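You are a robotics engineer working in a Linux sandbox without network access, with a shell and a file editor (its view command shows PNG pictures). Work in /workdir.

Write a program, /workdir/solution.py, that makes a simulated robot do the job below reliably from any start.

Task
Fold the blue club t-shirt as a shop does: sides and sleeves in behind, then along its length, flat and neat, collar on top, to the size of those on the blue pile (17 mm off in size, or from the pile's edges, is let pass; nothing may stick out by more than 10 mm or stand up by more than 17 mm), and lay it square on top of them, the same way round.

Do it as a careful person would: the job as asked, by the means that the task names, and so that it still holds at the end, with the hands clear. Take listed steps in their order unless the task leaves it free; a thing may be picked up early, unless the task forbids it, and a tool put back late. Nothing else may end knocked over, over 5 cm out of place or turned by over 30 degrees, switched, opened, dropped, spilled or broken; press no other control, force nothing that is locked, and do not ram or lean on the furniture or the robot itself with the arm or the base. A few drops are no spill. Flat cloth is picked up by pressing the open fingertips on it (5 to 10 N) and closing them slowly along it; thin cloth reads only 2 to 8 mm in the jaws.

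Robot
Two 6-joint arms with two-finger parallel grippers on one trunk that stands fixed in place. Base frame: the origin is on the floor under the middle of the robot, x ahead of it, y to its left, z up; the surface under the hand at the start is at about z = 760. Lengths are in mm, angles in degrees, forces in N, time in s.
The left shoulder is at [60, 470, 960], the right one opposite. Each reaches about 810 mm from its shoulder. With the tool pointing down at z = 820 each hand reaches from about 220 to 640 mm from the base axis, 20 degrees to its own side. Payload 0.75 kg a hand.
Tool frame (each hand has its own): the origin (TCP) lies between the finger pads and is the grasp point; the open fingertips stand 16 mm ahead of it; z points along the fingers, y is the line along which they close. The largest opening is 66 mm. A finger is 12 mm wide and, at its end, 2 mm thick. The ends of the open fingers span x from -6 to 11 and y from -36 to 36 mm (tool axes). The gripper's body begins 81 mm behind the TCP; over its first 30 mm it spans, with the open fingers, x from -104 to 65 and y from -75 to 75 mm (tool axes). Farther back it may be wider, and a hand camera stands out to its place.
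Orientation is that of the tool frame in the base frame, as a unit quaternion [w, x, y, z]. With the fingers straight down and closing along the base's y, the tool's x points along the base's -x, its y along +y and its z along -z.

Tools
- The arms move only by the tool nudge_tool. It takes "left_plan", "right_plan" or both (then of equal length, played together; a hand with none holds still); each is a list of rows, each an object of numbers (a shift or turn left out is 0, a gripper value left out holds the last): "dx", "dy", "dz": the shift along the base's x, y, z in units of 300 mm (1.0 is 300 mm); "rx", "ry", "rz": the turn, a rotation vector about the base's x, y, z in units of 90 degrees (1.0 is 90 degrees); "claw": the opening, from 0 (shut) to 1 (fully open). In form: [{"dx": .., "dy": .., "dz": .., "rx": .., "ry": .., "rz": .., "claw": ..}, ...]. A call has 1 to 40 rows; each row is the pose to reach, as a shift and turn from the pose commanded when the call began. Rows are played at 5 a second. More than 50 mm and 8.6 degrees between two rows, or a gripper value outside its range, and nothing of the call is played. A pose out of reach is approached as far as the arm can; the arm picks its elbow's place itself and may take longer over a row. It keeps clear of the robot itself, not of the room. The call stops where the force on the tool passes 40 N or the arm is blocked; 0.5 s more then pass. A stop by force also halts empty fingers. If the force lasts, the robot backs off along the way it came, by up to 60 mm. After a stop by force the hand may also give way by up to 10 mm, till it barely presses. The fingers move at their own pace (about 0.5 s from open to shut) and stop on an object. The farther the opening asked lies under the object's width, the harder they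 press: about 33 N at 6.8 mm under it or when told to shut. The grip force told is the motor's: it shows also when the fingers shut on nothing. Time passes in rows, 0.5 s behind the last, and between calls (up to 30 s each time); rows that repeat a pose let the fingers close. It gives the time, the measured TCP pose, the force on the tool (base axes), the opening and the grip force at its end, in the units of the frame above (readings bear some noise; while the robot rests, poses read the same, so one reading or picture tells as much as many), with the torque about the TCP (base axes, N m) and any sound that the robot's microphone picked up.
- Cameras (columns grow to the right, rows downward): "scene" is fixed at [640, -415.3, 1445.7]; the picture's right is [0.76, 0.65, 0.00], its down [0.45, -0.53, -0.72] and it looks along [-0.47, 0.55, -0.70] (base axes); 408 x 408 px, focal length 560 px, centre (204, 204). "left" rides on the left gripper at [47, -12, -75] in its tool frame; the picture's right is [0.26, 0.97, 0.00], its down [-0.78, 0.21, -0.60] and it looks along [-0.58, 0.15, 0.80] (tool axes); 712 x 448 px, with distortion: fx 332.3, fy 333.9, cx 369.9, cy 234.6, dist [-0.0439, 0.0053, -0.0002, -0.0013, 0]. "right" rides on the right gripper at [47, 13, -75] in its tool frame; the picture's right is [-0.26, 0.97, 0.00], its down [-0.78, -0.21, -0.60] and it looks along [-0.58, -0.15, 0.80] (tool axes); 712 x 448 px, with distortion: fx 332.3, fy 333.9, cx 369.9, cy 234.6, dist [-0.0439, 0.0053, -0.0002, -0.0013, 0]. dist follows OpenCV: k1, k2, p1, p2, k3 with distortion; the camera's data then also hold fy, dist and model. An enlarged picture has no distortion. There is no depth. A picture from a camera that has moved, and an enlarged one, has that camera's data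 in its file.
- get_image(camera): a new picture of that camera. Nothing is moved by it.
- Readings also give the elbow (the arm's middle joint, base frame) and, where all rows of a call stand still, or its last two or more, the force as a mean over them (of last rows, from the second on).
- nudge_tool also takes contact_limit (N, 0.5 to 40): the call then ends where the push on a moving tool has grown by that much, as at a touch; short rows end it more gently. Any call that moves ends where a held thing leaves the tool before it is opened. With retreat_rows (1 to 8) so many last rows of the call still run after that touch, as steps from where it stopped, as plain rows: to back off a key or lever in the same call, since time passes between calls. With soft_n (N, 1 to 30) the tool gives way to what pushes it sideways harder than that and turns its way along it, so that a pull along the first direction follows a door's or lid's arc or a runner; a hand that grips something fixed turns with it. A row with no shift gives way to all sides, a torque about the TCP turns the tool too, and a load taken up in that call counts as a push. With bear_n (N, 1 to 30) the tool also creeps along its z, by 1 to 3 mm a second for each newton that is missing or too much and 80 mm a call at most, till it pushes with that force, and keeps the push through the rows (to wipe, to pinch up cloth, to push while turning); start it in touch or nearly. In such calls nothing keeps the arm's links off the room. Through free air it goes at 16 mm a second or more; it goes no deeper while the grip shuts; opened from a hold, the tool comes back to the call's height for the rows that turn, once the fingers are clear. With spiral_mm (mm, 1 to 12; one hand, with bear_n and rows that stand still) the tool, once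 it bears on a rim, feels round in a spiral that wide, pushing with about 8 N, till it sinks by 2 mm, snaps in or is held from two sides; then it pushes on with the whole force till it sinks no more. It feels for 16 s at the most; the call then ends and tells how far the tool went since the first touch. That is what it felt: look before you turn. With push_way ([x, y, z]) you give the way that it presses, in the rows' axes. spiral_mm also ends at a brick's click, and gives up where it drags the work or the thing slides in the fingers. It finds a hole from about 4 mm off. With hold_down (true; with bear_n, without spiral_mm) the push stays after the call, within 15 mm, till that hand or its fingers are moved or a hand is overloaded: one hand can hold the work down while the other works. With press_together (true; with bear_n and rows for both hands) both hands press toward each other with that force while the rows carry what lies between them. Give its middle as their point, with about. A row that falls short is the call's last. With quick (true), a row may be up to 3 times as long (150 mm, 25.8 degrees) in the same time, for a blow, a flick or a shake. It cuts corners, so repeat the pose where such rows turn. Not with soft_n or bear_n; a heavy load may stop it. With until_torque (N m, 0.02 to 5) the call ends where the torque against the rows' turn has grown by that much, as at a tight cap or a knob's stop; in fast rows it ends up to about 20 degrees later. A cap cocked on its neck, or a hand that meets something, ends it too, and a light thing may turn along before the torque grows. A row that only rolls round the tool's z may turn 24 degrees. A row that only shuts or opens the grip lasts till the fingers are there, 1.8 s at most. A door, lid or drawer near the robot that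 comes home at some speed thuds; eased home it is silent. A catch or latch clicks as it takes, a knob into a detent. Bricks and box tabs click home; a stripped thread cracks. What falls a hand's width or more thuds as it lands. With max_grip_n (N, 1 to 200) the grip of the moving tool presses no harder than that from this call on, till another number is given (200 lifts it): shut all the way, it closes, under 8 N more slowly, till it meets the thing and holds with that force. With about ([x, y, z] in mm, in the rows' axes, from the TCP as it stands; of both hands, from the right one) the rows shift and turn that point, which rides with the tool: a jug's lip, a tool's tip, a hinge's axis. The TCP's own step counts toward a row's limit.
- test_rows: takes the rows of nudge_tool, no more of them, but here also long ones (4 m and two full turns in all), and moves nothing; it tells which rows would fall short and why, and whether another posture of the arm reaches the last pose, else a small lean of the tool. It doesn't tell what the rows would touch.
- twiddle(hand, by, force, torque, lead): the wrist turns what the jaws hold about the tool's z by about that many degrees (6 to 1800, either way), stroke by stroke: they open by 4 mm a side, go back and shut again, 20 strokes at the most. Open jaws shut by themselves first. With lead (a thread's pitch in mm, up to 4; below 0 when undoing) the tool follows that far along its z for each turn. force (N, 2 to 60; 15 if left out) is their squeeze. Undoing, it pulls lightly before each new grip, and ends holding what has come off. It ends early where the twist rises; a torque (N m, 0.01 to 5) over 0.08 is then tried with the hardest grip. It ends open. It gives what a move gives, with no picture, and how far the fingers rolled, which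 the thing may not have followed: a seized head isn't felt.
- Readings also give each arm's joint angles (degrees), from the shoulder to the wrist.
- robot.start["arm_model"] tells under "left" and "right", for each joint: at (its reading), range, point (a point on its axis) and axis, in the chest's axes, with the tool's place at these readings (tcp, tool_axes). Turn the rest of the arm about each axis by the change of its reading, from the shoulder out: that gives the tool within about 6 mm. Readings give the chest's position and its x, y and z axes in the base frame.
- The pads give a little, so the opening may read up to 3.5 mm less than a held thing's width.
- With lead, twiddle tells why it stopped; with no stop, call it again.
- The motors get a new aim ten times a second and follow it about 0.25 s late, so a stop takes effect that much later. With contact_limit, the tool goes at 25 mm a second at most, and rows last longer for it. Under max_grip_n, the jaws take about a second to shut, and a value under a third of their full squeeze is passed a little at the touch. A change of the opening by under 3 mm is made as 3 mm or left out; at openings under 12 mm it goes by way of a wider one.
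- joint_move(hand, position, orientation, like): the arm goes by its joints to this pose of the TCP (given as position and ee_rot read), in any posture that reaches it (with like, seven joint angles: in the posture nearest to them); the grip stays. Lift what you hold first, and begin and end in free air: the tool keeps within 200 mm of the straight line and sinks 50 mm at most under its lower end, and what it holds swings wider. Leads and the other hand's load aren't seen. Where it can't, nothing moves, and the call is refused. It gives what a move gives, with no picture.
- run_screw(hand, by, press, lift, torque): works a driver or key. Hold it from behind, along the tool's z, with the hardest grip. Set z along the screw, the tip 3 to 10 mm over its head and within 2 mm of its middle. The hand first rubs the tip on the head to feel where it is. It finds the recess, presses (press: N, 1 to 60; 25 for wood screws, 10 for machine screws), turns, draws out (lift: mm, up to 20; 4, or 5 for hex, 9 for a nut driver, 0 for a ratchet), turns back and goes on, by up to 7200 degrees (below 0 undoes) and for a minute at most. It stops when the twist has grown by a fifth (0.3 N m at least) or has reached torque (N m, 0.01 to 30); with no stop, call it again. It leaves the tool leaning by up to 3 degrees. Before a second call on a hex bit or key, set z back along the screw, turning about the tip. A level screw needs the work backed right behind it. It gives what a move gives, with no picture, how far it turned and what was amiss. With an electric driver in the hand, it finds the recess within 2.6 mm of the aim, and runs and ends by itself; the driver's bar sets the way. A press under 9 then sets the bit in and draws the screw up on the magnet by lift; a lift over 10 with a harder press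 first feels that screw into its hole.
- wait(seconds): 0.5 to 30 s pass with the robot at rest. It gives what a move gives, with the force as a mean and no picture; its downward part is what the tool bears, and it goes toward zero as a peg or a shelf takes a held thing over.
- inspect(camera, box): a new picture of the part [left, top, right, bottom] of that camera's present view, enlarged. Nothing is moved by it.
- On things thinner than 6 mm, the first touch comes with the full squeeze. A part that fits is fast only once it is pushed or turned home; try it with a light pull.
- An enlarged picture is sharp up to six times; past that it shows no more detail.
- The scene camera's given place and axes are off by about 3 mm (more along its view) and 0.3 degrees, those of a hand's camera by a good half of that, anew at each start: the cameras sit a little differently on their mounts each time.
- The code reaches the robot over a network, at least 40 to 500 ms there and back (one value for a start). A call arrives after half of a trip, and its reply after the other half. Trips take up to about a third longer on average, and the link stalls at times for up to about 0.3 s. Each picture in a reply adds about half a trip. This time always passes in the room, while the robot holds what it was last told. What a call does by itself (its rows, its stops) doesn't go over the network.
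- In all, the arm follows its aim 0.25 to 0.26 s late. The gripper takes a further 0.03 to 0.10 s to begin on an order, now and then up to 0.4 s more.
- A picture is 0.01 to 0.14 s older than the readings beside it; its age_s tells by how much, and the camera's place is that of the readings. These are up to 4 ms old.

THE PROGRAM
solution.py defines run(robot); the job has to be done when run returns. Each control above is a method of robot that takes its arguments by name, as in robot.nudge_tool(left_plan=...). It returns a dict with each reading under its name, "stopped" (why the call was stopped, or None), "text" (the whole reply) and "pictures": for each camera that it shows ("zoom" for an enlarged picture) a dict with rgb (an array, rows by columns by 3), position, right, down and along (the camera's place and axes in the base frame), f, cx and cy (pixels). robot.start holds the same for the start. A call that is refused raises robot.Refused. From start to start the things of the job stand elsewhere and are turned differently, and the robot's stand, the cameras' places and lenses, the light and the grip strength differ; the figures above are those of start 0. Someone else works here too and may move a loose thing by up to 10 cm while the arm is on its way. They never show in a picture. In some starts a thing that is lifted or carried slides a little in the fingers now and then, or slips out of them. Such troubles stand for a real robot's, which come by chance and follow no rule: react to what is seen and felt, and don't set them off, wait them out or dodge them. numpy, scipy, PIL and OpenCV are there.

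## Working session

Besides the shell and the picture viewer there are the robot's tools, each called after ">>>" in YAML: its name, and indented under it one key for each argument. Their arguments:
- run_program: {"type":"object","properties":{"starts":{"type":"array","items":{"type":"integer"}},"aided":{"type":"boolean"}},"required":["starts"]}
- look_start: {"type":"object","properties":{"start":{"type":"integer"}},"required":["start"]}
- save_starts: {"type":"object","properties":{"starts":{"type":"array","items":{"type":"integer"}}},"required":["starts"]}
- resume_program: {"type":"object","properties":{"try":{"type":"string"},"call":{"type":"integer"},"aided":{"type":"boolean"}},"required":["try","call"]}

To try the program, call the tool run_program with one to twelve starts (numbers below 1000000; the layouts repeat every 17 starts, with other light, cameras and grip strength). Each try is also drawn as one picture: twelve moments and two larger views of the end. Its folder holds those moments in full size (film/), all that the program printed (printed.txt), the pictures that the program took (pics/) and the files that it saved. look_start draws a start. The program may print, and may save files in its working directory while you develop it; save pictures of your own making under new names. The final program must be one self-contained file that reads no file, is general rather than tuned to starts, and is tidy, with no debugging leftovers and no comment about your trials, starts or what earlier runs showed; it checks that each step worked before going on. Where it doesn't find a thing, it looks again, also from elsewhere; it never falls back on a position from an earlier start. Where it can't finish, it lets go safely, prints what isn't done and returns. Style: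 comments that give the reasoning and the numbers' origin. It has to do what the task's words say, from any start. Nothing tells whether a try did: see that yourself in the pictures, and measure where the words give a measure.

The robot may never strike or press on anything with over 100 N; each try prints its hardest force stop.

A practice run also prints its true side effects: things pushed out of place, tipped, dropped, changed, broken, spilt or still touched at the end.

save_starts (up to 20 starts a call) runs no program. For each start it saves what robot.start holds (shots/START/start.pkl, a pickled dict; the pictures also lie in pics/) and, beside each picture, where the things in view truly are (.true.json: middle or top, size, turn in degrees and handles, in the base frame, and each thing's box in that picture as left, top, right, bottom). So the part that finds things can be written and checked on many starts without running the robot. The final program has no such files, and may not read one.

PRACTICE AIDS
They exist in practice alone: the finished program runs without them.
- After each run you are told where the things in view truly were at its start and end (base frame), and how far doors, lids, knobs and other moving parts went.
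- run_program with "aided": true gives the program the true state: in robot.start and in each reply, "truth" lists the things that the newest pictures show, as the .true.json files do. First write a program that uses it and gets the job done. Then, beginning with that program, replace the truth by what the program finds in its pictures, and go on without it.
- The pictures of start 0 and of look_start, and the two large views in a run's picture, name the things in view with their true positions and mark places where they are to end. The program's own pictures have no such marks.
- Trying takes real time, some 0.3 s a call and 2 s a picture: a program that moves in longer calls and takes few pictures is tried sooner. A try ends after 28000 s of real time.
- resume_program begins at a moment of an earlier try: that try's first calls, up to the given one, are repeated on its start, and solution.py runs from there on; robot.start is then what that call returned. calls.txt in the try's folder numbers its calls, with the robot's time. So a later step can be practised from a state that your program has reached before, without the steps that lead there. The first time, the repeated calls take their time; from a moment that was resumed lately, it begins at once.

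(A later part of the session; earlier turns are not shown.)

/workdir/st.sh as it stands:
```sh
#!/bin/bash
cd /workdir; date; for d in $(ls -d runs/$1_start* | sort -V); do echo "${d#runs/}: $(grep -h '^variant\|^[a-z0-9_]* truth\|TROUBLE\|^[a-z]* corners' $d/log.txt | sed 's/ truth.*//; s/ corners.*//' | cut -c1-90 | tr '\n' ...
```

>>> run_program:
  starts: [0,1,2,3,5,7,8,9,12,13,15,16]
  aided: true

```text
start 0: the program ran to its end; ended at 283 s after 110 calls; force stops 0; side effects: none; picture: runs/031_start0/film.png
truly, at the start (base frame, mm): blue club t-shirt middle [469.0, 9.0, 782.0], its own corners (two of the hem, then the upper outer ends) [[516.0, 38.0, 763.0], [466.0, 3.0, 762.0], [429.0, 66.0, 761.0], [527.0, -99.0, 762.0]], the middle of its top edge [428.0, -32.0, 762.0], 22% lying open; folded club t-shirt middle [572.0, 216.0, 791.0], turned -89.0 degrees; folded club t-shirt middle [582.0, 219.0, 770.0], turned -92.0 degrees
truly, at the end (base frame, mm): blue club t-shirt middle [428.0, -202.0, 766.0], its own corners (two of the hem, then the upper outer ends) [[360.0, 3.0, 766.0], [528.0, 32.0, 762.0], [627.0, -295.0, 770.0], [451.0, -324.0, 773.0]], the middle of its top edge [423.0, -390.0, 762.0], 70% lying open

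start 1: the program crashed; ended at 368 s after 155 calls; force stops 1, the hardest at 44 N; side effects: club pile was pushed out of place; picture: runs/031_start1/film.png
truly, at the start (base frame, mm): blue club t-shirt middle [395.0, 77.0, 782.0], its own corners (two of the hem, then the upper outer ends) [[450.0, 80.0, 763.0], [389.0, 73.0, 762.0], [389.0, 147.0, 761.0], [392.0, -46.0, 761.0]], the middle of its top edge [340.0, 62.0, 762.0], 22% lying open; folded club t-shirt middle [445.0, 362.0, 791.0], turned -61.0 degrees; folded club t-shirt middle [451.0, 366.0, 770.0], turned -64.0 degrees
truly, at the end (base frame, mm): blue club t-shirt middle [388.0, -73.0, 773.0], its own corners (two of the hem, then the upper outer ends) [[384.0, -169.0, 774.0], [413.0, -166.0, 770.0], [372.0, -88.0, 784.0], [398.0, -115.0, 764.0]], the middle of its top edge [387.0, -187.0, 762.0], 29% lying open; folded club t-shirt middle [383.0, 332.0, 791.0], turned -68.0 degrees; folded club t-shirt middle [392.0, 340.0, 770.0], turned -70.0 degrees
Traceback (most recent call last):
  File "solution.py", line 1633, in run
    b.see_pile(); home=pose_of(b.pile); b.bring_within_reach(b.sight.points[:,1].max()); b.survey(8.0); snapshot(b,'ready')
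                                        ~~~~~~~~~~~~~~~~~~~~^^^^^^^^^^^^^^^^^^^^^^^^^^^
  File "solution.py", line 1441, in bring_within_reach
    self.push(*self.next_push(miss, barred))
    ~~~~~~~~~^^^^^^^^^^^^^^^^^^^^^^^^^^^^^^^
  File "solution.py", line 1406, in push
    rig.settle({"left": behind(0, 30, 3)["left"].tip}, 2, 1)
    ~~~~~~~~~~^^^^^^^^^^^^^^^^^^^^^^^^^^^^^^^^^^^^^^^^^^^^^^
  File "solution.py", line 656, in settle
    self.play(plans, fine=True)
    ~~~~~~~~~^^^^^^^^^^^^^^^^^^
  File "solution.py", line 603, in play
    raise Trouble("a move has failed: %s" % trouble)
<run_path>.Trouble: a move has failed: stopped in row 2 (left hand): the force on the tool passed its limit at 44 N (the readings are from after the stop); the commanded pose is now the measured one

During handling of the above exception, another exception occurred:

Traceback (most recent call last):
  File "solution.py", line 1637, in run
    print('TROUBLE',e); b.put_down(); b.survey(); snapshot(b,'trouble')
                                                  ~~~~~~~~^^^^^^^^^^^^^
  File "solution.py", line 1570, in snapshot
    dump_views(name,s.views,edge=b.edge,pile=(b.pile.origin,b.pile.angle))
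                                              ^^^^^^^^^^^^^
AttributeError: 'NoneType' object has no attribute 'origin'

start 2: the program ran to its end; ended at 342 s after 143 calls; force stops 0; side effects: none; picture: runs/031_start2/film.png
truly, at the start (base frame, mm): blue club t-shirt middle [405.0, 153.0, 782.0], its own corners (two of the hem, then the upper outer ends) [[442.0, 194.0, 763.0], [404.0, 146.0, 762.0], [351.0, 196.0, 761.0], [492.0, 65.0, 762.0]], the middle of its top edge [377.0, 102.0, 762.0], 22% lying open; folded club t-shirt middle [506.0, 416.0, 791.0], turned -65.0 degrees; folded club t-shirt middle [513.0, 422.0, 770.0], turned -68.0 degrees; stringing awl middle [746.0, 617.0, 766.0], turned 70.0 degrees; string hook middle [753.0, 553.0, 765.0], turned 96.0 degrees
truly, at the end (base frame, mm): blue club t-shirt middle [351.0, -147.0, 772.0], its own corners (two of the hem, then the upper outer ends) [[253.0, -400.0, 779.0], [458.0, -314.0, 762.0], [461.0, 34.0, 771.0], [452.0, -107.0, 766.0]], the middle of its top edge [265.0, 33.0, 762.0], 51% lying open

start 3: the program ran to its end; ended at 299 s after 129 calls; force stops 0; side effects: none; picture: runs/031_start3/film.png
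truly, at the start (base frame, mm): blue club t-shirt middle [435.0, 150.0, 782.0], its own corners (two of the hem, then the upper outer ends) [[485.0, 175.0, 763.0], [431.0, 145.0, 762.0], [401.0, 211.0, 761.0], [481.0, 36.0, 762.0]], the middle of its top edge [390.0, 114.0, 762.0], 22% lying open; folded club t-shirt middle [452.0, 416.0, 791.0], turned -92.0 degrees; folded club t-shirt middle [462.0, 417.0, 770.0], turned -94.0 degrees
truly, at the end (base frame, mm): blue club t-shirt middle [396.0, -142.0, 766.0], its own corners (two of the hem, then the upper outer ends) [[334.0, 72.0, 763.0], [532.0, -110.0, 771.0], [328.0, -413.0, 768.0], [546.0, 4.0, 764.0]], the middle of its top edge [491.0, -251.0, 762.0], 59% lying open

start 5: the program crashed; ended at 428 s after 186 calls; force stops 1, the hardest at 40 N; side effects: none; picture: runs/031_start5/film.png
truly, at the start (base frame, mm): blue club t-shirt middle [409.0, 146.0, 782.0], its own corners (two of the hem, then the upper outer ends) [[457.0, 174.0, 763.0], [406.0, 140.0, 762.0], [371.0, 204.0, 761.0], [464.0, 36.0, 762.0]], the middle of its top edge [367.0, 107.0, 762.0], 22% lying open; folded club t-shirt middle [492.0, 453.0, 791.0], turned -86.0 degrees; folded club t-shirt middle [504.0, 459.0, 770.0], turned -89.0 degrees
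truly, at the end (base frame, mm): blue club t-shirt middle [374.0, -80.0, 774.0], its own corners (two of the hem, then the upper outer ends) [[394.0, -141.0, 790.0], [449.0, -174.0, 784.0], [360.0, -104.0, 783.0], [377.0, -146.0, 766.0]], the middle of its top edge [370.0, -196.0, 763.0], 28% lying open
truly, parts that move: pliers handle turns from 0 (shut) to 32 (open) degrees: -0 at the start, -0 to -0 on the way, -0 at the end; clipper lever turns from 0 (shut) to 16 (open) degrees: -0 at the start, -0 to -0 on the way, -0 at the end
Traceback (most recent call last):
  File "solution.py", line 1633, in run
    b.see_pile(); home=pose_of(b.pile); b.bring_within_reach(b.sight.points[:,1].max()); b.survey(8.0); snapshot(b,'ready')
                                        ~~~~~~~~~~~~~~~~~~~~^^^^^^^^^^^^^^^^^^^^^^^^^^^
  File "solution.py", line 1441, in bring_within_reach
    self.push(*self.next_push(miss, barred))
    ~~~~~~~~~^^^^^^^^^^^^^^^^^^^^^^^^^^^^^^^
  File "solution.py", line 1409, in push
    rig.go(*(behind(share, 0, 3) for share in part), step=12, fine=True)
    ~~~~~~^^^^^^^^^^^^^^^^^^^^^^^^^^^^^^^^^^^^^^^^^^^^^^^^^^^^^^^^^^^^^^
  File "solution.py", line 644, in go
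    self.play({hand: [row[hand] for row in rows + rows[-1:] * stay] for hand in last}, fine)
    ~~~~~~~~~^^^^^^^^^^^^^^^^^^^^^^^^^^^^^^^^^^^^^^^^^^^^^^^^^^^^^^^^^^^^^^^^^^^^^^^^^^^^^^^
  File "solution.py", line 603, in play
    raise Trouble("a move has failed: %s" % trouble)
<run_path>.Trouble: a move has failed: stopped in row 7 (left hand): the force on the tool passed its limit at 40 N (the readings are from after the stop); the commanded pose is now the measured one

During handling of the above exception, another exception occurred:

Traceback (most recent call last):
  File "solution.py", line 1637, in run
    print('TROUBLE',e); b.put_down(); b.survey(); snapshot(b,'trouble')
                                                  ~~~~~~~~^^^^^^^^^^^^^
  File "solution.py", line 1570, in snapshot
    dump_views(name,s.views,edge=b.edge,pile=(b.pile.origin,b.pile.angle))
                                              ^^^^^^^^^^^^^
AttributeError: 'NoneType' object has no attribute 'origin'

start 7: the program ran to its end; ended at 337 s after 131 calls; force stops 0; side effects: none; picture: runs/031_start7/film.png
truly, at the start (base frame, mm): blue club t-shirt middle [445.0, -115.0, 782.0], its own corners (two of the hem, then the upper outer ends) [[493.0, -87.0, 763.0], [442.0, -121.0, 762.0], [407.0, -57.0, 761.0], [501.0, -225.0, 762.0]], the middle of its top edge [403.0, -154.0, 762.0], 22% lying open; folded club t-shirt middle [476.0, 192.0, 791.0], turned -103.0 degrees; folded club t-shirt middle [485.0, 191.0, 770.0], turned -106.0 degrees
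truly, at the end (base frame, mm): blue club t-shirt middle [334.0, -210.0, 770.0], its own corners (two of the hem, then the upper outer ends) [[251.0, 53.0, 770.0], [462.0, -167.0, 761.0], [264.0, -431.0, 767.0], [527.0, -155.0, 761.0]], the middle of its top edge [363.0, -358.0, 762.0], 51% lying open; folded club t-shirt middle [476.0, 192.0, 791.0], turned -103.0 degrees

start 8: the program crashed; ended at 448 s after 170 calls; force stops 1, the hardest at 41 N; side effects: club pile was pushed out of place; picture: runs/031_start8/film.png
truly, at the start (base frame, mm): blue club t-shirt middle [418.0, -125.0, 782.0], its own corners (two of the hem, then the upper outer ends) [[468.0, -101.0, 763.0], [414.0, -131.0, 762.0], [385.0, -63.0, 761.0], [464.0, -239.0, 762.0]], the middle of its top edge [373.0, -161.0, 762.0], 22% lying open; folded club t-shirt middle [517.0, 263.0, 791.0], turned -73.0 degrees; folded club t-shirt middle [527.0, 274.0, 770.0], turned -76.0 degrees
truly, at the end (base frame, mm): blue club t-shirt middle [388.0, -62.0, 774.0], its own corners (two of the hem, then the upper outer ends) [[369.0, -144.0, 773.0], [422.0, -158.0, 779.0], [353.0, -81.0, 781.0], [423.0, -110.0, 766.0]], the middle of its top edge [380.0, -174.0, 762.0], 26% lying open; folded club t-shirt middle [393.0, 236.0, 791.0], turned -83.0 degrees; folded club t-shirt middle [406.0, 246.0, 770.0], turned -86.0 degrees
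truly, parts that move: clipper lever turns from 0 (shut) to 16 (open) degrees: -0 at the start, -0 to -0 on the way, -0 at the end; pliers handle turns from 0 (shut) to 32 (open) degrees: -0 at the start, -0 to -0 on the way, -0 at the end
Traceback (most recent call last):
  File "solution.py", line 1633, in run
    b.see_pile(); home=pose_of(b.pile); b.bring_within_reach(b.sight.points[:,1].max()); b.survey(8.0); snapshot(b,'ready')
                                        ~~~~~~~~~~~~~~~~~~~~^^^^^^^^^^^^^^^^^^^^^^^^^^^
  File "solution.py", line 1441, in bring_within_reach
    self.push(*self.next_push(miss, barred))
    ~~~~~~~~~^^^^^^^^^^^^^^^^^^^^^^^^^^^^^^^
  File "solution.py", line 1409, in push
    rig.go(*(behind(share, 0, 3) for share in part), step=12, fine=True)
    ~~~~~~^^^^^^^^^^^^^^^^^^^^^^^^^^^^^^^^^^^^^^^^^^^^^^^^^^^^^^^^^^^^^^
  File "solution.py", line 644, in go
    self.play({hand: [row[hand] for row in rows + rows[-1:] * stay] for hand in last}, fine)
    ~~~~~~~~~^^^^^^^^^^^^^^^^^^^^^^^^^^^^^^^^^^^^^^^^^^^^^^^^^^^^^^^^^^^^^^^^^^^^^^^^^^^^^^^
  File "solution.py", line 603, in play
    raise Trouble("a move has failed: %s" % trouble)
<run_path>.Trouble: a move has failed: stopped in row 5 (left hand): the force on the tool passed its limit at 41 N (the readings are from after the stop); the commanded pose is now the measured one

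During handling of the above exception, another exception occurred:

Traceback (most recent call last):
  File "solution.py", line 1637, in run
    print('TROUBLE',e); b.put_down(); b.survey(); snapshot(b,'trouble')
                                                  ~~~~~~~~^^^^^^^^^^^^^
  File "solution.py", line 1570, in snapshot
    dump_views(name,s.views,edge=b.edge,pile=(b.pile.origin,b.pile.angle))
                                              ^^^^^^^^^^^^^
AttributeError: 'NoneType' object has no attribute 'origin'

start 9: the program ran to its end; ended at 308 s after 122 calls; force stops 0; side effects: none; picture: runs/031_start9/film.png
truly, at the start (base frame, mm): blue club t-shirt middle [441.0, -71.0, 782.0], its own corners (two of the hem, then the upper outer ends) [[494.0, -59.0, 763.0], [435.0, -76.0, 762.0], [422.0, -4.0, 761.0], [459.0, -193.0, 762.0]], the middle of its top edge [388.0, -96.0, 762.0], 22% lying open; folded club t-shirt middle [474.0, 309.0, 791.0], turned -114.0 degrees; folded club t-shirt middle [483.0, 314.0, 770.0], turned -116.0 degrees
truly, at the end (base frame, mm): blue club t-shirt middle [428.0, -223.0, 767.0], its own corners (two of the hem, then the upper outer ends) [[349.0, -1.0, 766.0], [503.0, -33.0, 785.0], [633.0, -311.0, 764.0], [382.0, -373.0, 769.0]], the middle of its top edge [412.0, -382.0, 762.0], 67% lying open; folded club t-shirt middle [474.0, 309.0, 791.0], turned -114.0 degrees

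start 12: the program crashed; ended at 386 s after 145 calls; force stops 1, the hardest at 41 N; side effects: club pile was pushed out of place; picture: runs/031_start12/film.png
truly, at the start (base frame, mm): blue club t-shirt middle [456.0, -50.0, 782.0], its own corners (two of the hem, then the upper outer ends) [[507.0, -28.0, 763.0], [451.0, -55.0, 762.0], [425.0, 13.0, 761.0], [495.0, -166.0, 762.0]], the middle of its top edge [409.0, -83.0, 762.0], 22% lying open; folded club t-shirt middle [488.0, 257.0, 791.0], turned -72.0 degrees; folded club t-shirt middle [497.0, 267.0, 770.0], turned -74.0 degrees
truly, at the end (base frame, mm): blue club t-shirt middle [414.0, -80.0, 774.0], its own corners (two of the hem, then the upper outer ends) [[400.0, -160.0, 784.0], [448.0, -174.0, 775.0], [400.0, -107.0, 784.0], [435.0, -131.0, 764.0]], the middle of its top edge [405.0, -194.0, 762.0], 28% lying open; folded club t-shirt middle [431.0, 242.0, 791.0], turned -80.0 degrees; folded club t-shirt middle [443.0, 253.0, 770.0], turned -82.0 degrees
truly, parts that move: clipper lever turns from 0 (shut) to 16 (open) degrees: -0 at the start, -0 to -0 on the way, -0 at the end
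Traceback (most recent call last):
  File "solution.py", line 1633, in run
    b.see_pile(); home=pose_of(b.pile); b.bring_within_reach(b.sight.points[:,1].max()); b.survey(8.0); snapshot(b,'ready')
                                        ~~~~~~~~~~~~~~~~~~~~^^^^^^^^^^^^^^^^^^^^^^^^^^^
  File "solution.py", line 1441, in bring_within_reach
    self.push(*self.next_push(miss, barred))
    ~~~~~~~~~^^^^^^^^^^^^^^^^^^^^^^^^^^^^^^^
  File "solution.py", line 1406, in push
    rig.settle({"left": behind(0, 30, 3)["left"].tip}, 2, 1)
    ~~~~~~~~~~^^^^^^^^^^^^^^^^^^^^^^^^^^^^^^^^^^^^^^^^^^^^^^
  File "solution.py", line 656, in settle
    self.play(plans, fine=True)
    ~~~~~~~~~^^^^^^^^^^^^^^^^^^
  File "solution.py", line 603, in play
    raise Trouble("a move has failed: %s" % trouble)
<run_path>.Trouble: a move has failed: stopped in row 2 (left hand): the force on the tool passed its limit at 41 N (the readings are from after the stop); the commanded pose is now the measured one

During handling of the above exception, another exception occurred:

Traceback (most recent call last):
  File "solution.py", line 1637, in run
    print('TROUBLE',e); b.put_down(); b.survey(); snapshot(b,'trouble')
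                                                  ~~~~~~~~^^^^^^^^^^^^^
  File "solution.py", line 1570, in snapshot
    dump_views(name,s.views,edge=b.edge,pile=(b.pile.origin,b.pile.angle))
                                              ^^^^^^^^^^^^^
AttributeError: 'NoneType' object has no attribute 'origin'

start 13: the program ran to its end; ended at 334 s after 136 calls; force stops 0; side effects: none; picture: runs/031_start13/film.png
truly, at the start (base frame, mm): blue club t-shirt middle [498.0, 87.0, 782.0], its own corners (two of the hem, then the upper outer ends) [[543.0, 119.0, 763.0], [495.0, 80.0, 762.0], [455.0, 141.0, 761.0], [563.0, -18.0, 762.0]], the middle of its top edge [460.0, 44.0, 762.0], 22% lying open; folded club t-shirt middle [594.0, 359.0, 791.0], turned -64.0 degrees; folded club t-shirt middle [601.0, 364.0, 770.0], turned -67.0 degrees
truly, at the end (base frame, mm): blue club t-shirt middle [461.0, -168.0, 768.0], its own corners (two of the hem, then the upper outer ends) [[547.0, -126.0, 764.0], [361.0, 73.0, 762.0], [652.0, -48.0, 769.0], [336.0, -415.0, 768.0]], the middle of its top edge [561.0, -293.0, 762.0], 64% lying open

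start 15: the program ran to its end; ended at 363 s after 145 calls; force stops 0; side effects: none; picture: runs/031_start15/film.png
truly, at the start (base frame, mm): blue club t-shirt middle [538.0, -133.0, 782.0], its own corners (two of the hem, then the upper outer ends) [[593.0, -128.0, 763.0], [532.0, -137.0, 762.0], [529.0, -63.0, 761.0], [539.0, -256.0, 762.0]], the middle of its top edge [483.0, -150.0, 762.0], 22% lying open; folded club t-shirt middle [566.0, 253.0, 791.0], turned -95.0 degrees; folded club t-shirt middle [576.0, 251.0, 770.0], turned -98.0 degrees
truly, at the end (base frame, mm): blue club t-shirt middle [456.0, -194.0, 767.0], its own corners (two of the hem, then the upper outer ends) [[355.0, 74.0, 773.0], [529.0, -157.0, 786.0], [359.0, -416.0, 785.0], [663.0, -95.0, 766.0]], the middle of its top edge [546.0, -330.0, 762.0], 64% lying open; folded club t-shirt middle [566.0, 253.0, 791.0], turned -95.0 degrees

start 16: the program crashed; ended at 362 s after 141 calls; force stops 1, the hardest at 50 N; side effects: club pile was pushed out of place; picture: runs/031_start16/film.png
truly, at the start (base frame, mm): blue club t-shirt middle [414.0, 24.0, 782.0], its own corners (two of the hem, then the upper outer ends) [[463.0, 50.0, 763.0], [410.0, 18.0, 762.0], [378.0, 84.0, 761.0], [464.0, -88.0, 762.0]], the middle of its top edge [370.0, -13.0, 762.0], 22% lying open; folded club t-shirt middle [532.0, 238.0, 791.0], turned -116.0 degrees; folded club t-shirt middle [541.0, 242.0, 770.0], turned -119.0 degrees
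truly, at the end (base frame, mm): blue club t-shirt middle [405.0, -63.0, 774.0], its own corners (two of the hem, then the upper outer ends) [[392.0, -156.0, 774.0], [457.0, -129.0, 774.0], [372.0, -89.0, 773.0], [429.0, -103.0, 764.0]], the middle of its top edge [402.0, -174.0, 764.0], 27% lying open; folded club t-shirt middle [471.0, 270.0, 791.0], turned -126.0 degrees; folded club t-shirt middle [484.0, 268.0, 770.0], turned -128.0 degrees
Traceback (most recent call last):
  File "solution.py", line 1633, in run
    b.see_pile(); home=pose_of(b.pile); b.bring_within_reach(b.sight.points[:,1].max()); b.survey(8.0); snapshot(b,'ready')
                                        ~~~~~~~~~~~~~~~~~~~~^^^^^^^^^^^^^^^^^^^^^^^^^^^
  File "solution.py", line 1441, in bring_within_reach
    self.push(*self.next_push(miss, barred))
    ~~~~~~~~~^^^^^^^^^^^^^^^^^^^^^^^^^^^^^^^
  File "solution.py", line 1409, in push
    rig.go(*(behind(share, 0, 3) for share in part), step=12, fine=True)
    ~~~~~~^^^^^^^^^^^^^^^^^^^^^^^^^^^^^^^^^^^^^^^^^^^^^^^^^^^^^^^^^^^^^^
  File "solution.py", line 644, in go
    self.play({hand: [row[hand] for row in rows + rows[-1:] * stay] for hand in last}, fine)
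    ~~~~~~~~~^^^^^^^^^^^^^^^^^^^^^^^^^^^^^^^^^^^^^^^^^^^^^^^^^^^^^^^^^^^^^^^^^^^^^^^^^^^^^^^
  File "solution.py", line 603, in play
    raise Trouble("a move has failed: %s" % trouble)
<run_path>.Trouble: a move has failed: stopped in row 4 (left hand): the force on the tool passed its limit at 50 N (the readings are from after the stop); the commanded pose is now the measured one

During handling of the above exception, another exception occurred:

Traceback (most recent call last):
  File "solution.py", line 1637, in run
    print('TROUBLE',e); b.put_down(); b.survey(); snapshot(b,'trouble')
                                                  ~~~~~~~~^^^^^^^^^^^^^
  File "solution.py", line 1570, in snapshot
    dump_views(name,s.views,edge=b.edge,pile=(b.pile.origin,b.pile.angle))
                                              ^^^^^^^^^^^^^
AttributeError: 'NoneType' object has no attribute 'origin'
```

```bash
cd /workdir && ./st.sh 031; for s in 0 9; do echo == $s; grep -v '^   #' runs/031_start$s/log.txt | cut -c1-260; done
```

```text
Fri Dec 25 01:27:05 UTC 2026
031_start0: variant None b0_first b0_line b0_open b1_turn b2_turn b3_turn TROUBLE the cloth is out of reach trouble 
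031_start1: variant 25 b0_first b0_line b0_open b1_line b1_open b2_turn strip packet TROUBLE a move has failed: stopped in row 2 (left hand): the force on the tool passed its  trouble 
031_start2: variant None b0_first b0_line b0_open b1_first b1_line b1_open b2_first b2_line b2_open TROUBLE the shirt could not be spread out trouble 
031_start3: variant 25 b0_first b0_line b0_open b1_first b1_line b1_open b2_diag TROUBLE the cloth has slipped from the right hand b3_trouble TROUBLE the shirt could not be spread out trouble 
031_start5: variant None b0_first b0_line b0_open b1_first b1_line b1_open b2_line b2_open b3_turn strip packet TROUBLE a move has failed: stopped in row 7 (left hand): the force on the tool passed its  trouble 
031_start7: variant 25 b0_first b0_line b0_open b1_first b1_line b1_open b2_first b2_line b2_open TROUBLE the shirt could not be spread out trouble 
031_start8: variant None b0_first b0_line b0_open b1_first b1_line b1_open b2_turn b3_turn strip packet TROUBLE a move has failed: stopped in row 5 (left hand): the force on the tool passed its  trouble 
031_start9: variant 25 b0_first b0_line b0_open b1_first b1_line b1_open b2_turn b3_turn TROUBLE the shirt could not be spread out trouble 
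031_start12: variant None b0_first b0_line b0_open b1_turn b2_turn b3_turn strip packet TROUBLE a move has failed: stopped in row 2 (left hand): the force on the tool passed its  trouble 
031_start13: variant 25 b0_first b0_line b0_open b1_turn b2_turn b3_turn b4_first b4_line b4_open TROUBLE the shirt could not be spread out trouble 
031_start15: variant None b0_first b0_line b0_open b1_first b1_line b1_open b2_diag b3_first b3_line b3_open TROUBLE the shirt could not be spread out trouble 
031_start16: variant 25 b0_first b0_line b0_open b1_turn strip packet TROUBLE a move has failed: stopped in row 4 (left hand): the force on the tool passed its  trouble 
== 0
DBG pile score 0.83
variant None
DBG side 6.6 -1 False 16
DBG T 10.3 337
DBG side 6.6 -1 False 16
DBG pinch {'right': (array([-0.3, -0.7,  1.1]), 0.0, 104, 4)}
DBG pinch {'right': (array([-0.4,  1. ,  1.4]), 5.1, 73, 0)}
b0_first truth [[518.0, -364.0, 763.0], [495.0, -264.0, 782.0], [438.0, -219.0, 774.0], [481.0, -377.0, 761.0], [488.0, -284.0, 764.0]] top 815.0 open 0.24
DBG pinch {'right': (array([-0.1,  0.7,  1.8]), 2.1, 95, 0)}
b0_line truth [[413.0, -58.0, 762.0], [501.0, -211.0, 762.0], [475.0, -501.0, 779.0], [483.0, -48.0, 772.0], [540.0, -275.0, 762.0]] top 805.0 open 0.41
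DBG pinch {'left': (array([ 2.5, -1.6,  2.9]), 2.4, -60, 8), 'right': (array([-0.6, -0.2,  2.4]), 3.6, -62, 0)}
b0_open truth [[332.0, 82.0, 762.0], [530.0, -143.0, 761.0], [306.0, -407.0, 775.0], [574.0, -17.0, 768.0], [502.0, -266.0, 762.0]] top 791.0 open 0.6
state b0_open after call 57
DBG side 3.0 1 True 322
DBG side 3.0 1 True 322
DBG pinch {'left': (array([-1. , -3.2,  2.6]), 2.9, -38, 0), 'right': (array([-1.7,  0.6,  0.8]), 4.0, -3, 20)}
DBG side hold [ 73.4 342.4] [161.7 182.2] [ 12. 321.]
DBG lowered {'left': (array([ 0.1, -2.1, -0.6]), 2.9, -90, 0), 'right': (array([-6. , -0.8, -2.8]), 3.8, -55, 0)}
over own [[358, -4, 768], [553, 31, 773], [653, -285, 761], [408, -292, 764], [421, -370, 762]] top 797.0 w [2.9, 3.8]
DBG half 3.8 False [405.5  25.8] 271 [98.8 85.9] 25
b1_turn truth [[352.0, 6.0, 768.0], [553.0, 31.0, 773.0], [650.0, -289.0, 761.0], [401.0, -294.0, 765.0], [415.0, -377.0, 762.0]] top 802.0 open 0.72
state b1_turn after call 74
DBG side 2.1 1 False 269
DBG side 2.1 1 False 269
DBG pinch {'left': (array([ 2.7, -3. ,  5. ]), 2.4, -86, 28), 'right': (array([-1.4,  3.3, -0.6]), 3.6, -56, 0)}
DBG side hold [  7.1 340.8] [133.6 181.3] [ 12. 364.]
b2_turn truth [[585.0, 31.0, 766.0], [277.0, 34.0, 771.0], [312.0, -322.0, 774.0], [658.0, -285.0, 761.0], [425.0, -382.0, 762.0]] top 790.0 open 0.92
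state b2_turn after call 88
DBG side 2.1 1 True 268
DBG side 2.1 1 True 268
DBG pinch {'left': (array([ 1. , -5.1,  6.1]), 3.1, -27, 32), 'right': (array([ 0.1, -0.3, -1.2]), 2.7, -58, 0)}
DBG side hold [ 23.1 344.4] [147.8 182.9] [ 12. 364.]
DBG lowered {'left': (array([-0.4, -1.3,  0.7]), 3.0, -25, 0), 'right': (array([-6.4, -0. , -3.4]), 2.5, -56, 0)}
over own [[351, -5, 769], [529, 32, 762], [627, -295, 770], [432, -331, 787], [423, -390, 762]] top 793.0 w [3.0, 2.5]
DBG half 3.6 False [379.6  23. ] 274 [81.7 78.1] 4
b3_turn truth [[360.0, 3.0, 766.0], [528.0, 32.0, 762.0], [627.0, -295.0, 770.0], [451.0, -324.0, 773.0], [423.0, -390.0, 762.0]] top 793.0 open 0.7
state b3_turn after call 105
DBG half 3.6 False [379.6  23. ] 274 [81.7 78.1] 4
TROUBLE the cloth is out of reach
trouble truth [[360.0, 3.0, 766.0], [528.0, 32.0, 762.0], [627.0, -295.0, 770.0], [451.0, -324.0, 773.0], [423.0, -390.0, 762.0]] top 793.0 open 0.7
state trouble after call 110
== 9
DBG pile score 0.75
variant 25
DBG side 5.6 1 False 196
DBG T 9.7 46
DBG side 5.6 1 False 196
DBG pinch {'right': (array([0.7, 1.2, 8.2]), 2.2, 89, 0)}
b0_first truth [[503.0, -339.0, 765.0], [487.0, -257.0, 762.0], [456.0, -165.0, 774.0], [442.0, -372.0, 761.0], [403.0, -254.0, 766.0]] top 811.0 open 0.3
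DBG pinch {'right': (array([ 0.7, -1.6,  3.9]), 3.7, 68, 0)}
b0_line truth [[440.0, -43.0, 762.0], [531.0, -190.0, 770.0], [461.0, -520.0, 777.0], [384.0, -50.0, 776.0], [503.0, -274.0, 779.0]] top 805.0 open 0.41
DBG pinch {'left': (array([1.3, 0.6, 2.5]), 2.2, -88, 16), 'right': (array([-0.5, -0.5,  2.8]), 3.0, -77, 0)}
b0_open truth [[317.0, 73.0, 762.0], [483.0, -104.0, 762.0], [318.0, -412.0, 777.0], [367.0, 52.0, 761.0], [412.0, -176.0, 787.0]] top 810.0 open 0.32
state b0_open after call 46
DBG side 8.6 1 False 304
DBG T 8.3 152
DBG side 8.6 1 False 304
DBG pinch {'right': (array([-1.3,  3.3,  4.2]), 3.0, 2, 0)}
b1_first truth [[365.0, -241.0, 770.0], [465.0, -463.0, 783.0], [486.0, -241.0, 761.0], [513.0, -48.0, 761.0], [434.0, -126.0, 762.0]] top 815.0 open 0.41
DBG pinch {'right': (array([3.2, 2.4, 6.1]), 4.1, 101, 20)}
b1_line truth [[518.0, -197.0, 762.0], [388.0, -55.0, 782.0], [439.0, -53.0, 773.0], [452.0, -519.0, 771.0], [494.0, -272.0, 768.0]] top 811.0 open 0.37
DBG pinch {'left': (array([0.6, 1.3, 1.2]), 1.5, -83, 12), 'right': (array([-1.3, -0.6,  1.4]), 2.6, -79, 0)}
b1_open truth [[534.0, -148.0, 767.0], [318.0, 68.0, 771.0], [615.0, -47.0, 765.0], [299.0, -412.0, 767.0], [521.0, -292.0, 762.0]] top 797.0 open 0.6
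state b1_open after call 86
DBG side 1.9 1 False 323
DBG side 1.9 1 False 323
DBG pinch {'left': (array([-0.5, -0.4,  3.1]), 3.3, -37, 0), 'right': (array([4. , 0.4, 5.9]), 3.7, -3, 20)}
DBG side hold [ 30.5 347. ] [147.8 185.5] [ 12. 364.]
b2_turn truth [[483.0, 42.0, 762.0], [269.0, 13.0, 717.0], [248.0, -282.0, 660.0], [646.0, -271.0, 766.0], [411.0, -366.0, 762.0]] top 783.0 open 0.85
state b2_turn after call 100
DBG side 2.2 1 True 273
DBG side 2.2 1 True 273
DBG pinch {'left': (array([-0.7, -0.7,  2.5]), 2.2, -87, 8), 'right': (array([ 1.6, -0.4,  4. ]), 4.1, -53, 0)}
DBG side hold [  4.8 344.5] [108.5 184.3] [ 12. 364.]
DBG lowered {'left': (array([-0.5, -0.7, -0.2]), 2.2, -90, 0), 'right': (array([-5.9, -2. , -3.1]), 3.7, -55, 0)}
over own [[348, -4, 764], [503, -33, 785], [633, -311, 764], [382, -374, 767], [412, -381, 762]] top 800.0 w [2.2, 3.7]
DBG half 5.2 False [389.2   7.8] 270 [77.2 75.5] 7
b3_turn truth [[349.0, -1.0, 766.0], [503.0, -33.0, 785.0], [633.0, -311.0, 764.0], [382.0, -373.0, 769.0], [412.0, -382.0, 762.0]] top 803.0 open 0.67
state b3_turn after call 117
TROUBLE the shirt could not be spread out
trouble truth [[349.0, -1.0, 766.0], [503.0, -33.0, 785.0], [633.0, -311.0, 764.0], [382.0, -373.0, 769.0], [412.0, -382.0, 762.0]] top 803.0 open 0.67
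state trouble after call 122
```

```bash
cd /workdir && cat seq.py; python3 seq.py 031 200 2 3 7 15
```

```text
import sys,glob,os,cv2,numpy as np,re
run=sys.argv[1]; ks=sys.argv[3:]; h=int(sys.argv[2]); rows=[]
for k in ks:
    fs=sorted([f for f in glob.glob(f'runs/{run}_start{k}/*.png') if os.path.exists(f[:-4]+'.views') and 'stacked' not in f and 'wiped' not in f],key=os.path.getmtime)
    names=[l.split()[0] for l in open(f'runs/{run}_start{k}/log.txt') if re.match(r'\S+ truth',l)]
    fs=[f'runs/{run}_start{k}/{n}.png' for n in names if n!='a_heap'] or fs
    ims=[]
    for f in fs:
        i=cv2.imread(f)[40:,90:620]; i=cv2.resize(i,(int(i.shape[1]*h/i.shape[0]),h),interpolation=cv2.INTER_AREA)
        cv2.putText(i,f'{k} '+os.path.basename(f)[:-4],(3,13),0,0.5,(0,255,255),2); ims.append(i)
    if ims: rows.append(np.hstack(ims))
w=max(r.shape[1] for r in rows)
cv2.imwrite('v/m.png',np.vstack([np.pad(r,((0,0),(0,w-r.shape[1]),(0,0))) for r in rows]))
```

View /workdir/v/m.png

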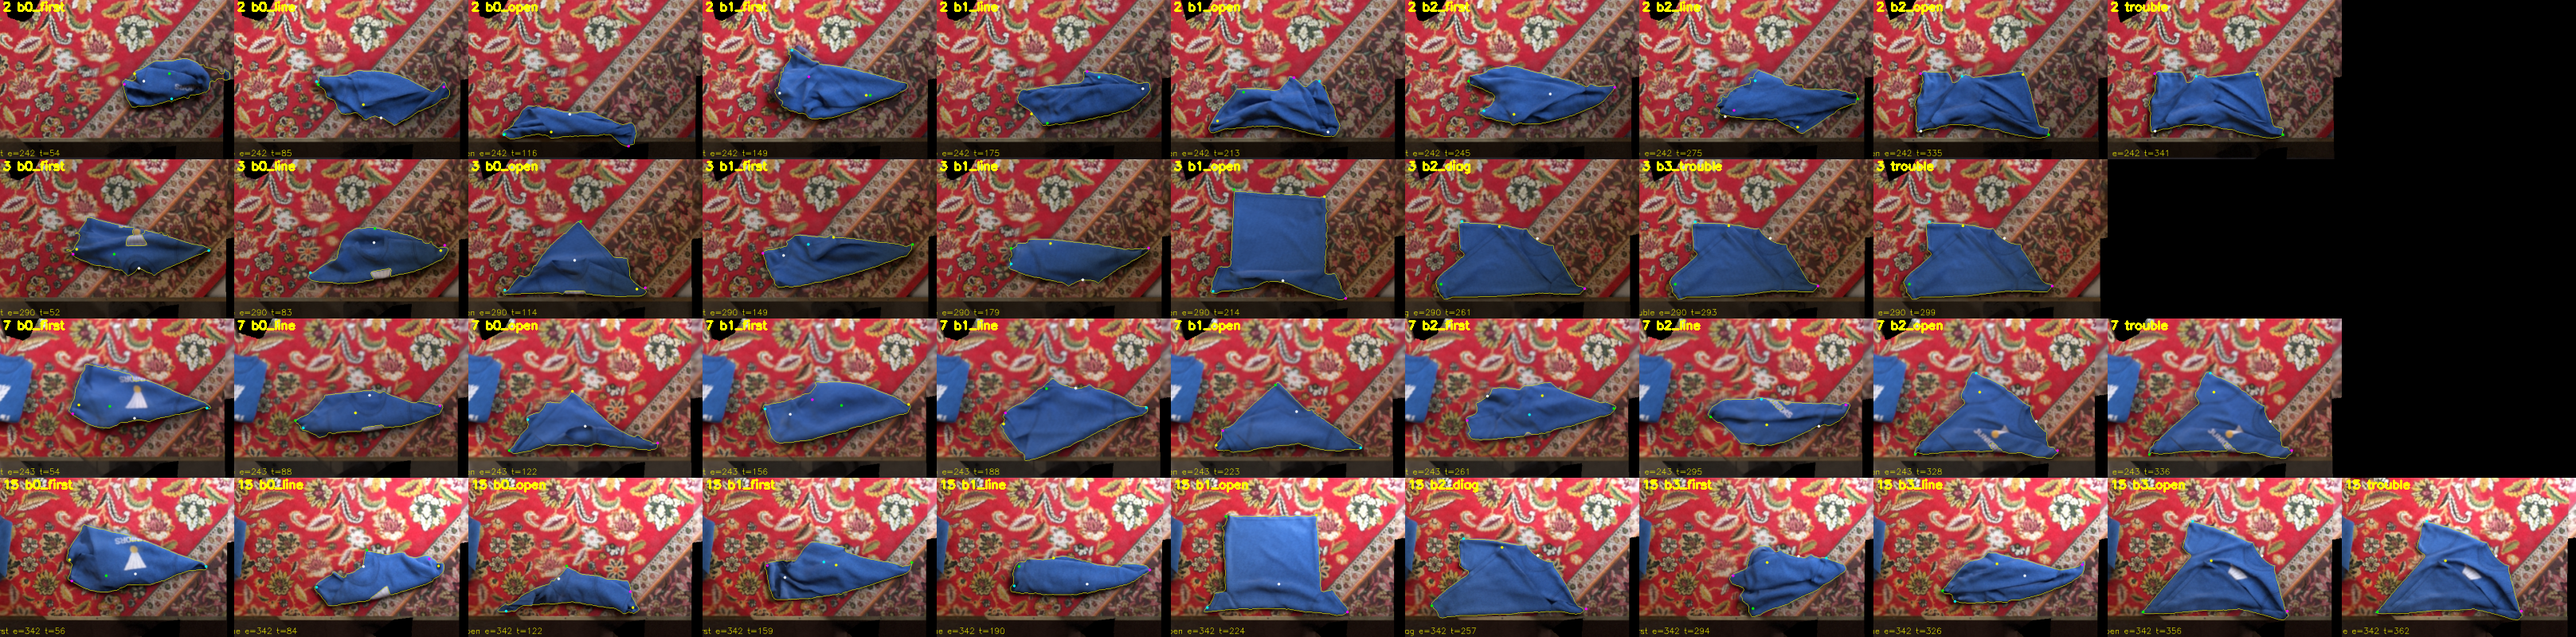

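```bash
cd /workdir && python3 seq.py 031 200 0 1 5 8 9 12 13 16; for s in 3 15 7 13; do echo == $s; grep -v '^   #' runs/031_start$s/log.txt | grep -v truth | cut -c1-200; done
```

```text
== 3
DBG pile score 0.77
variant 25
DBG side 5.6 1 False 210
DBG T 10.0 150
DBG side 5.6 1 False 210
DBG pinch {'right': (array([ 6.8, -1.5,  2.3]), 3.6, 98, 36)}
DBG pinch {'right': (array([ 0.5, -0.9,  2.2]), 3.5, 95, 0)}
DBG pinch {'left': (array([-0.2, -2.1,  2.9]), 3.4, -83, 12), 'right': (array([-2.2,  1.6,  0.6]), 4.1, -62, 0)}
state b0_open after call 46
DBG side 5.0 -1 False 76
DBG T 5.8 224
DBG side 5.0 -1 False 76
DBG pinch {'right': (array([-2.3,  0.2,  0.6]), 3.9, -1, 0)}
DBG pinch {'right': (array([ 4. , -1.7,  0.6]), 4.3, 71, 0)}
DBG pinch {'left': (array([4.2, 1.2, 1.9]), 2.7, -61, 12), 'right': (array([-1. , -0.3, -0.9]), 2.7, -72, 0)}
state b1_open after call 86
DBG side 5.3 -1 False 115
DBG T 2.0 177
DBG T 2.0 177
DBG pinch {'left': (array([ 1.6, -1. ,  7.5]), 0.0, -35, 48), 'right': (array([1.2, 0.4, 0.8]), 3.6, 66, 0)}
DBG T 1.7 176
DBG pinch {'left': (array([-1.1, -7.1,  7.4]), 2.2, -35, 48), 'right': (array([-1. , -2.2, -0.6]), 3.4, 65, 0)}
state b2_diag after call 112
DBG side 6.3 1 False 314
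DBG T 6.5 3
DBG side 6.3 1 False 314
DBG pinch {'right': (array([ 1.1, -1.1,  2.3]), 1.8, -4, 4)}
TROUBLE the cloth has slipped from the right hand
TROUBLE the shirt could not be spread out
state trouble after call 129
== 15
DBG pile score 0.71
variant None
DBG side 6.3 1 False 187
DBG T 10.2 29
DBG side 6.3 1 False 187
DBG pinch {'right': (array([ 0.8, -0.9,  1.8]), 3.4, 86, 0)}
DBG pinch {'right': (array([1.2, 0.6, 5.4]), 3.4, 94, 28)}
DBG pinch {'left': (array([ 1.9, -1. ,  2.8]), 3.0, -93, 32), 'right': (array([ 1.1, -1.6,  3.1]), 4.8, -65, 0)}
state b0_open after call 46
DBG side 7.9 1 False 140
DBG T 9.1 169
DBG side 7.9 1 False 140
DBG pinch {'right': (array([0.4, 1. , 1.4]), 4.4, 12, 0)}
DBG pinch {'right': (array([0.6, 1.9, 2.4]), 3.8, 74, 12)}
DBG pinch {'left': (array([-2.6, -2.2,  1.5]), 3.1, -58, 20), 'right': (array([-1.3,  0.6, -0.1]), 3.1, -77, 0)}
state b1_open after call 86
DBG side 4.9 -1 False 118
DBG T 2.3 181
DBG T 2.3 181
DBG pinch {'left': (array([-1.5, -5.5,  6.3]), 2.2, -40, 48), 'right': (array([ 0.8, -1.6,  1.8]), 3.0, 77, 0)}
state b2_diag after call 100
DBG side 4.2 1 False 326
DBG T 6.4 3
DBG side 4.2 1 False 326
DBG pinch {'right': (array([ 1.2, -0.3,  4.6]), 3.6, -4, 28)}
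DBG pinch {'right': (array([-0.9, -0.1,  0.5]), 4.6, 91, 0)}
DBG pinch {'left': (array([0.8, 0.7, 1.7]), 2.6, -75, 16), 'right': (array([-0.2, -0.2,  1.8]), 3.4, -29, 0)}
state b3_open after call 140
TROUBLE the shirt could not be spread out
state trouble after call 145
== 7
DBG pile score 0.76
variant 25
DBG side 5.6 1 False 215
DBG T 9.6 65
DBG side 5.6 1 False 215
DBG pinch {'right': (array([ 1.1, -0.6, -0.6]), 3.1, 114, 0)}
DBG pinch {'right': (array([-1.2,  1.2,  1. ]), 2.8, 106, 0)}
DBG pinch {'left': (array([1.4, 0.8, 1. ]), 2.8, -96, 0), 'right': (array([-2.2, -0.1,  0.1]), 3.7, -71, 0)}
state b0_open after call 46
DBG side 7.7 1 False 296
DBG T 8.3 228
DBG side 7.7 1 False 296
DBG pinch {'right': (array([-1. , -1.4, -0.5]), 1.9, 7, 0)}
DBG pinch {'right': (array([-0.2, -0.3, -0.8]), 4.3, 66, 0)}
DBG pinch {'left': (array([-0.6, -0.7,  2.4]), 1.9, -87, 0), 'right': (array([-5.5,  1.2,  0.1]), 3.1, -68, 0)}
state b1_open after call 86
DBG side 6.6 -1 False 76
DBG T 6.3 223
DBG side 6.6 -1 False 76
DBG pinch {'right': (array([-1.7, -1. , -1.2]), 3.7, 2, 0)}
DBG pinch {'right': (array([-0.5, -0.6,  1.2]), 5.9, 120, 0)}
DBG pinch {'left': (array([ 1.1, -1.3,  4. ]), 4.0, -78, 8), 'right': (array([-3.1,  0.7, -0.7]), 4.0, -56, 0)}
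state b2_open after call 126
TROUBLE the shirt could not be spread out
state trouble after call 131
== 13
DBG pile score 0.81
variant 25
DBG side 7.0 -1 False 19
DBG T 9.9 71
DBG side 7.0 -1 False 19
DBG pinch {'right': (array([-3. ,  0.2,  3.4]), 4.7, 70, 20)}
DBG pinch {'right': (array([ 0.7, -0.2,  2. ]), 2.2, 105, 0)}
DBG pinch {'left': (array([-1.2, -0.3,  2.8]), 2.9, -84, 16), 'right': (array([ 1.1, -0.4,  1.9]), 3.2, -77, 0)}
state b0_open after call 46
DBG side 2.3 1 False 313
DBG side 2.3 1 False 313
DBG pinch {'left': (array([ 1.2, -0.2,  2.3]), 2.9, -47, 0), 'right': (array([-1. ,  0.7,  2.3]), 4.7, -13, 16)}
DBG side hold [ 27.9 342.8] [150.9 182.4] [ 12. 364.]
state b1_turn after call 60
DBG side 1.6 1 False 276
DBG side 1.6 1 False 276
DBG pinch {'left': (array([0.1, 1.2, 4.3]), 2.5, -84, 28), 'right': (array([4.6, 1. , 1.6]), 4.0, -50, 8)}
DBG side hold [ -0.6 343.5] [133.1 187.4] [ 12. 364.]
state b2_turn after call 74
DBG side 1.4 1 True 269
DBG side 1.4 1 True 269
DBG pinch {'left': (array([-1.6, -4.4,  7.8]), 2.2, -66, 52), 'right': (array([ 0. , -0.6,  2.5]), 3.6, -57, 12)}
DBG side hold [  5.6 344.6] [151.8 182.8] [ 12. 364.]
DBG lowered {'left': (array([0.6, 1.4, 2.8]), 2.2, -65, 4), 'right': (array([-5.7, -0.3, -2.3]), 3.6, -55, 0)}
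over own [[400, 5, 771], [578, 14, 762], [661, -295, 762], [479, -344, 777], [452, -402, 762]] top 801.0 w [2.2, 3.6]
DBG half 5.4 False [441.7  11. ] 271 [88.8 84.2] 5
state b3_turn after call 91
DBG side 4.7 1 False 268
DBG T 5.0 1
DBG side 4.7 1 False 268
DBG pinch {'right': (array([2.4, 3. , 4.1]), 2.9, 37, 36)}
DBG pinch {'right': (array([4.1, 4.4, 1.3]), 4.0, 125, 0)}
DBG pinch {'left': (array([-1.6, -0.2, -1.1]), 2.5, -62, 4), 'right': (array([ 1.2, -0.1,  2.1]), 3.2, -76, 0)}
state b4_open after call 131
TROUBLE the shirt could not be spread out
state trouble after call 136
```

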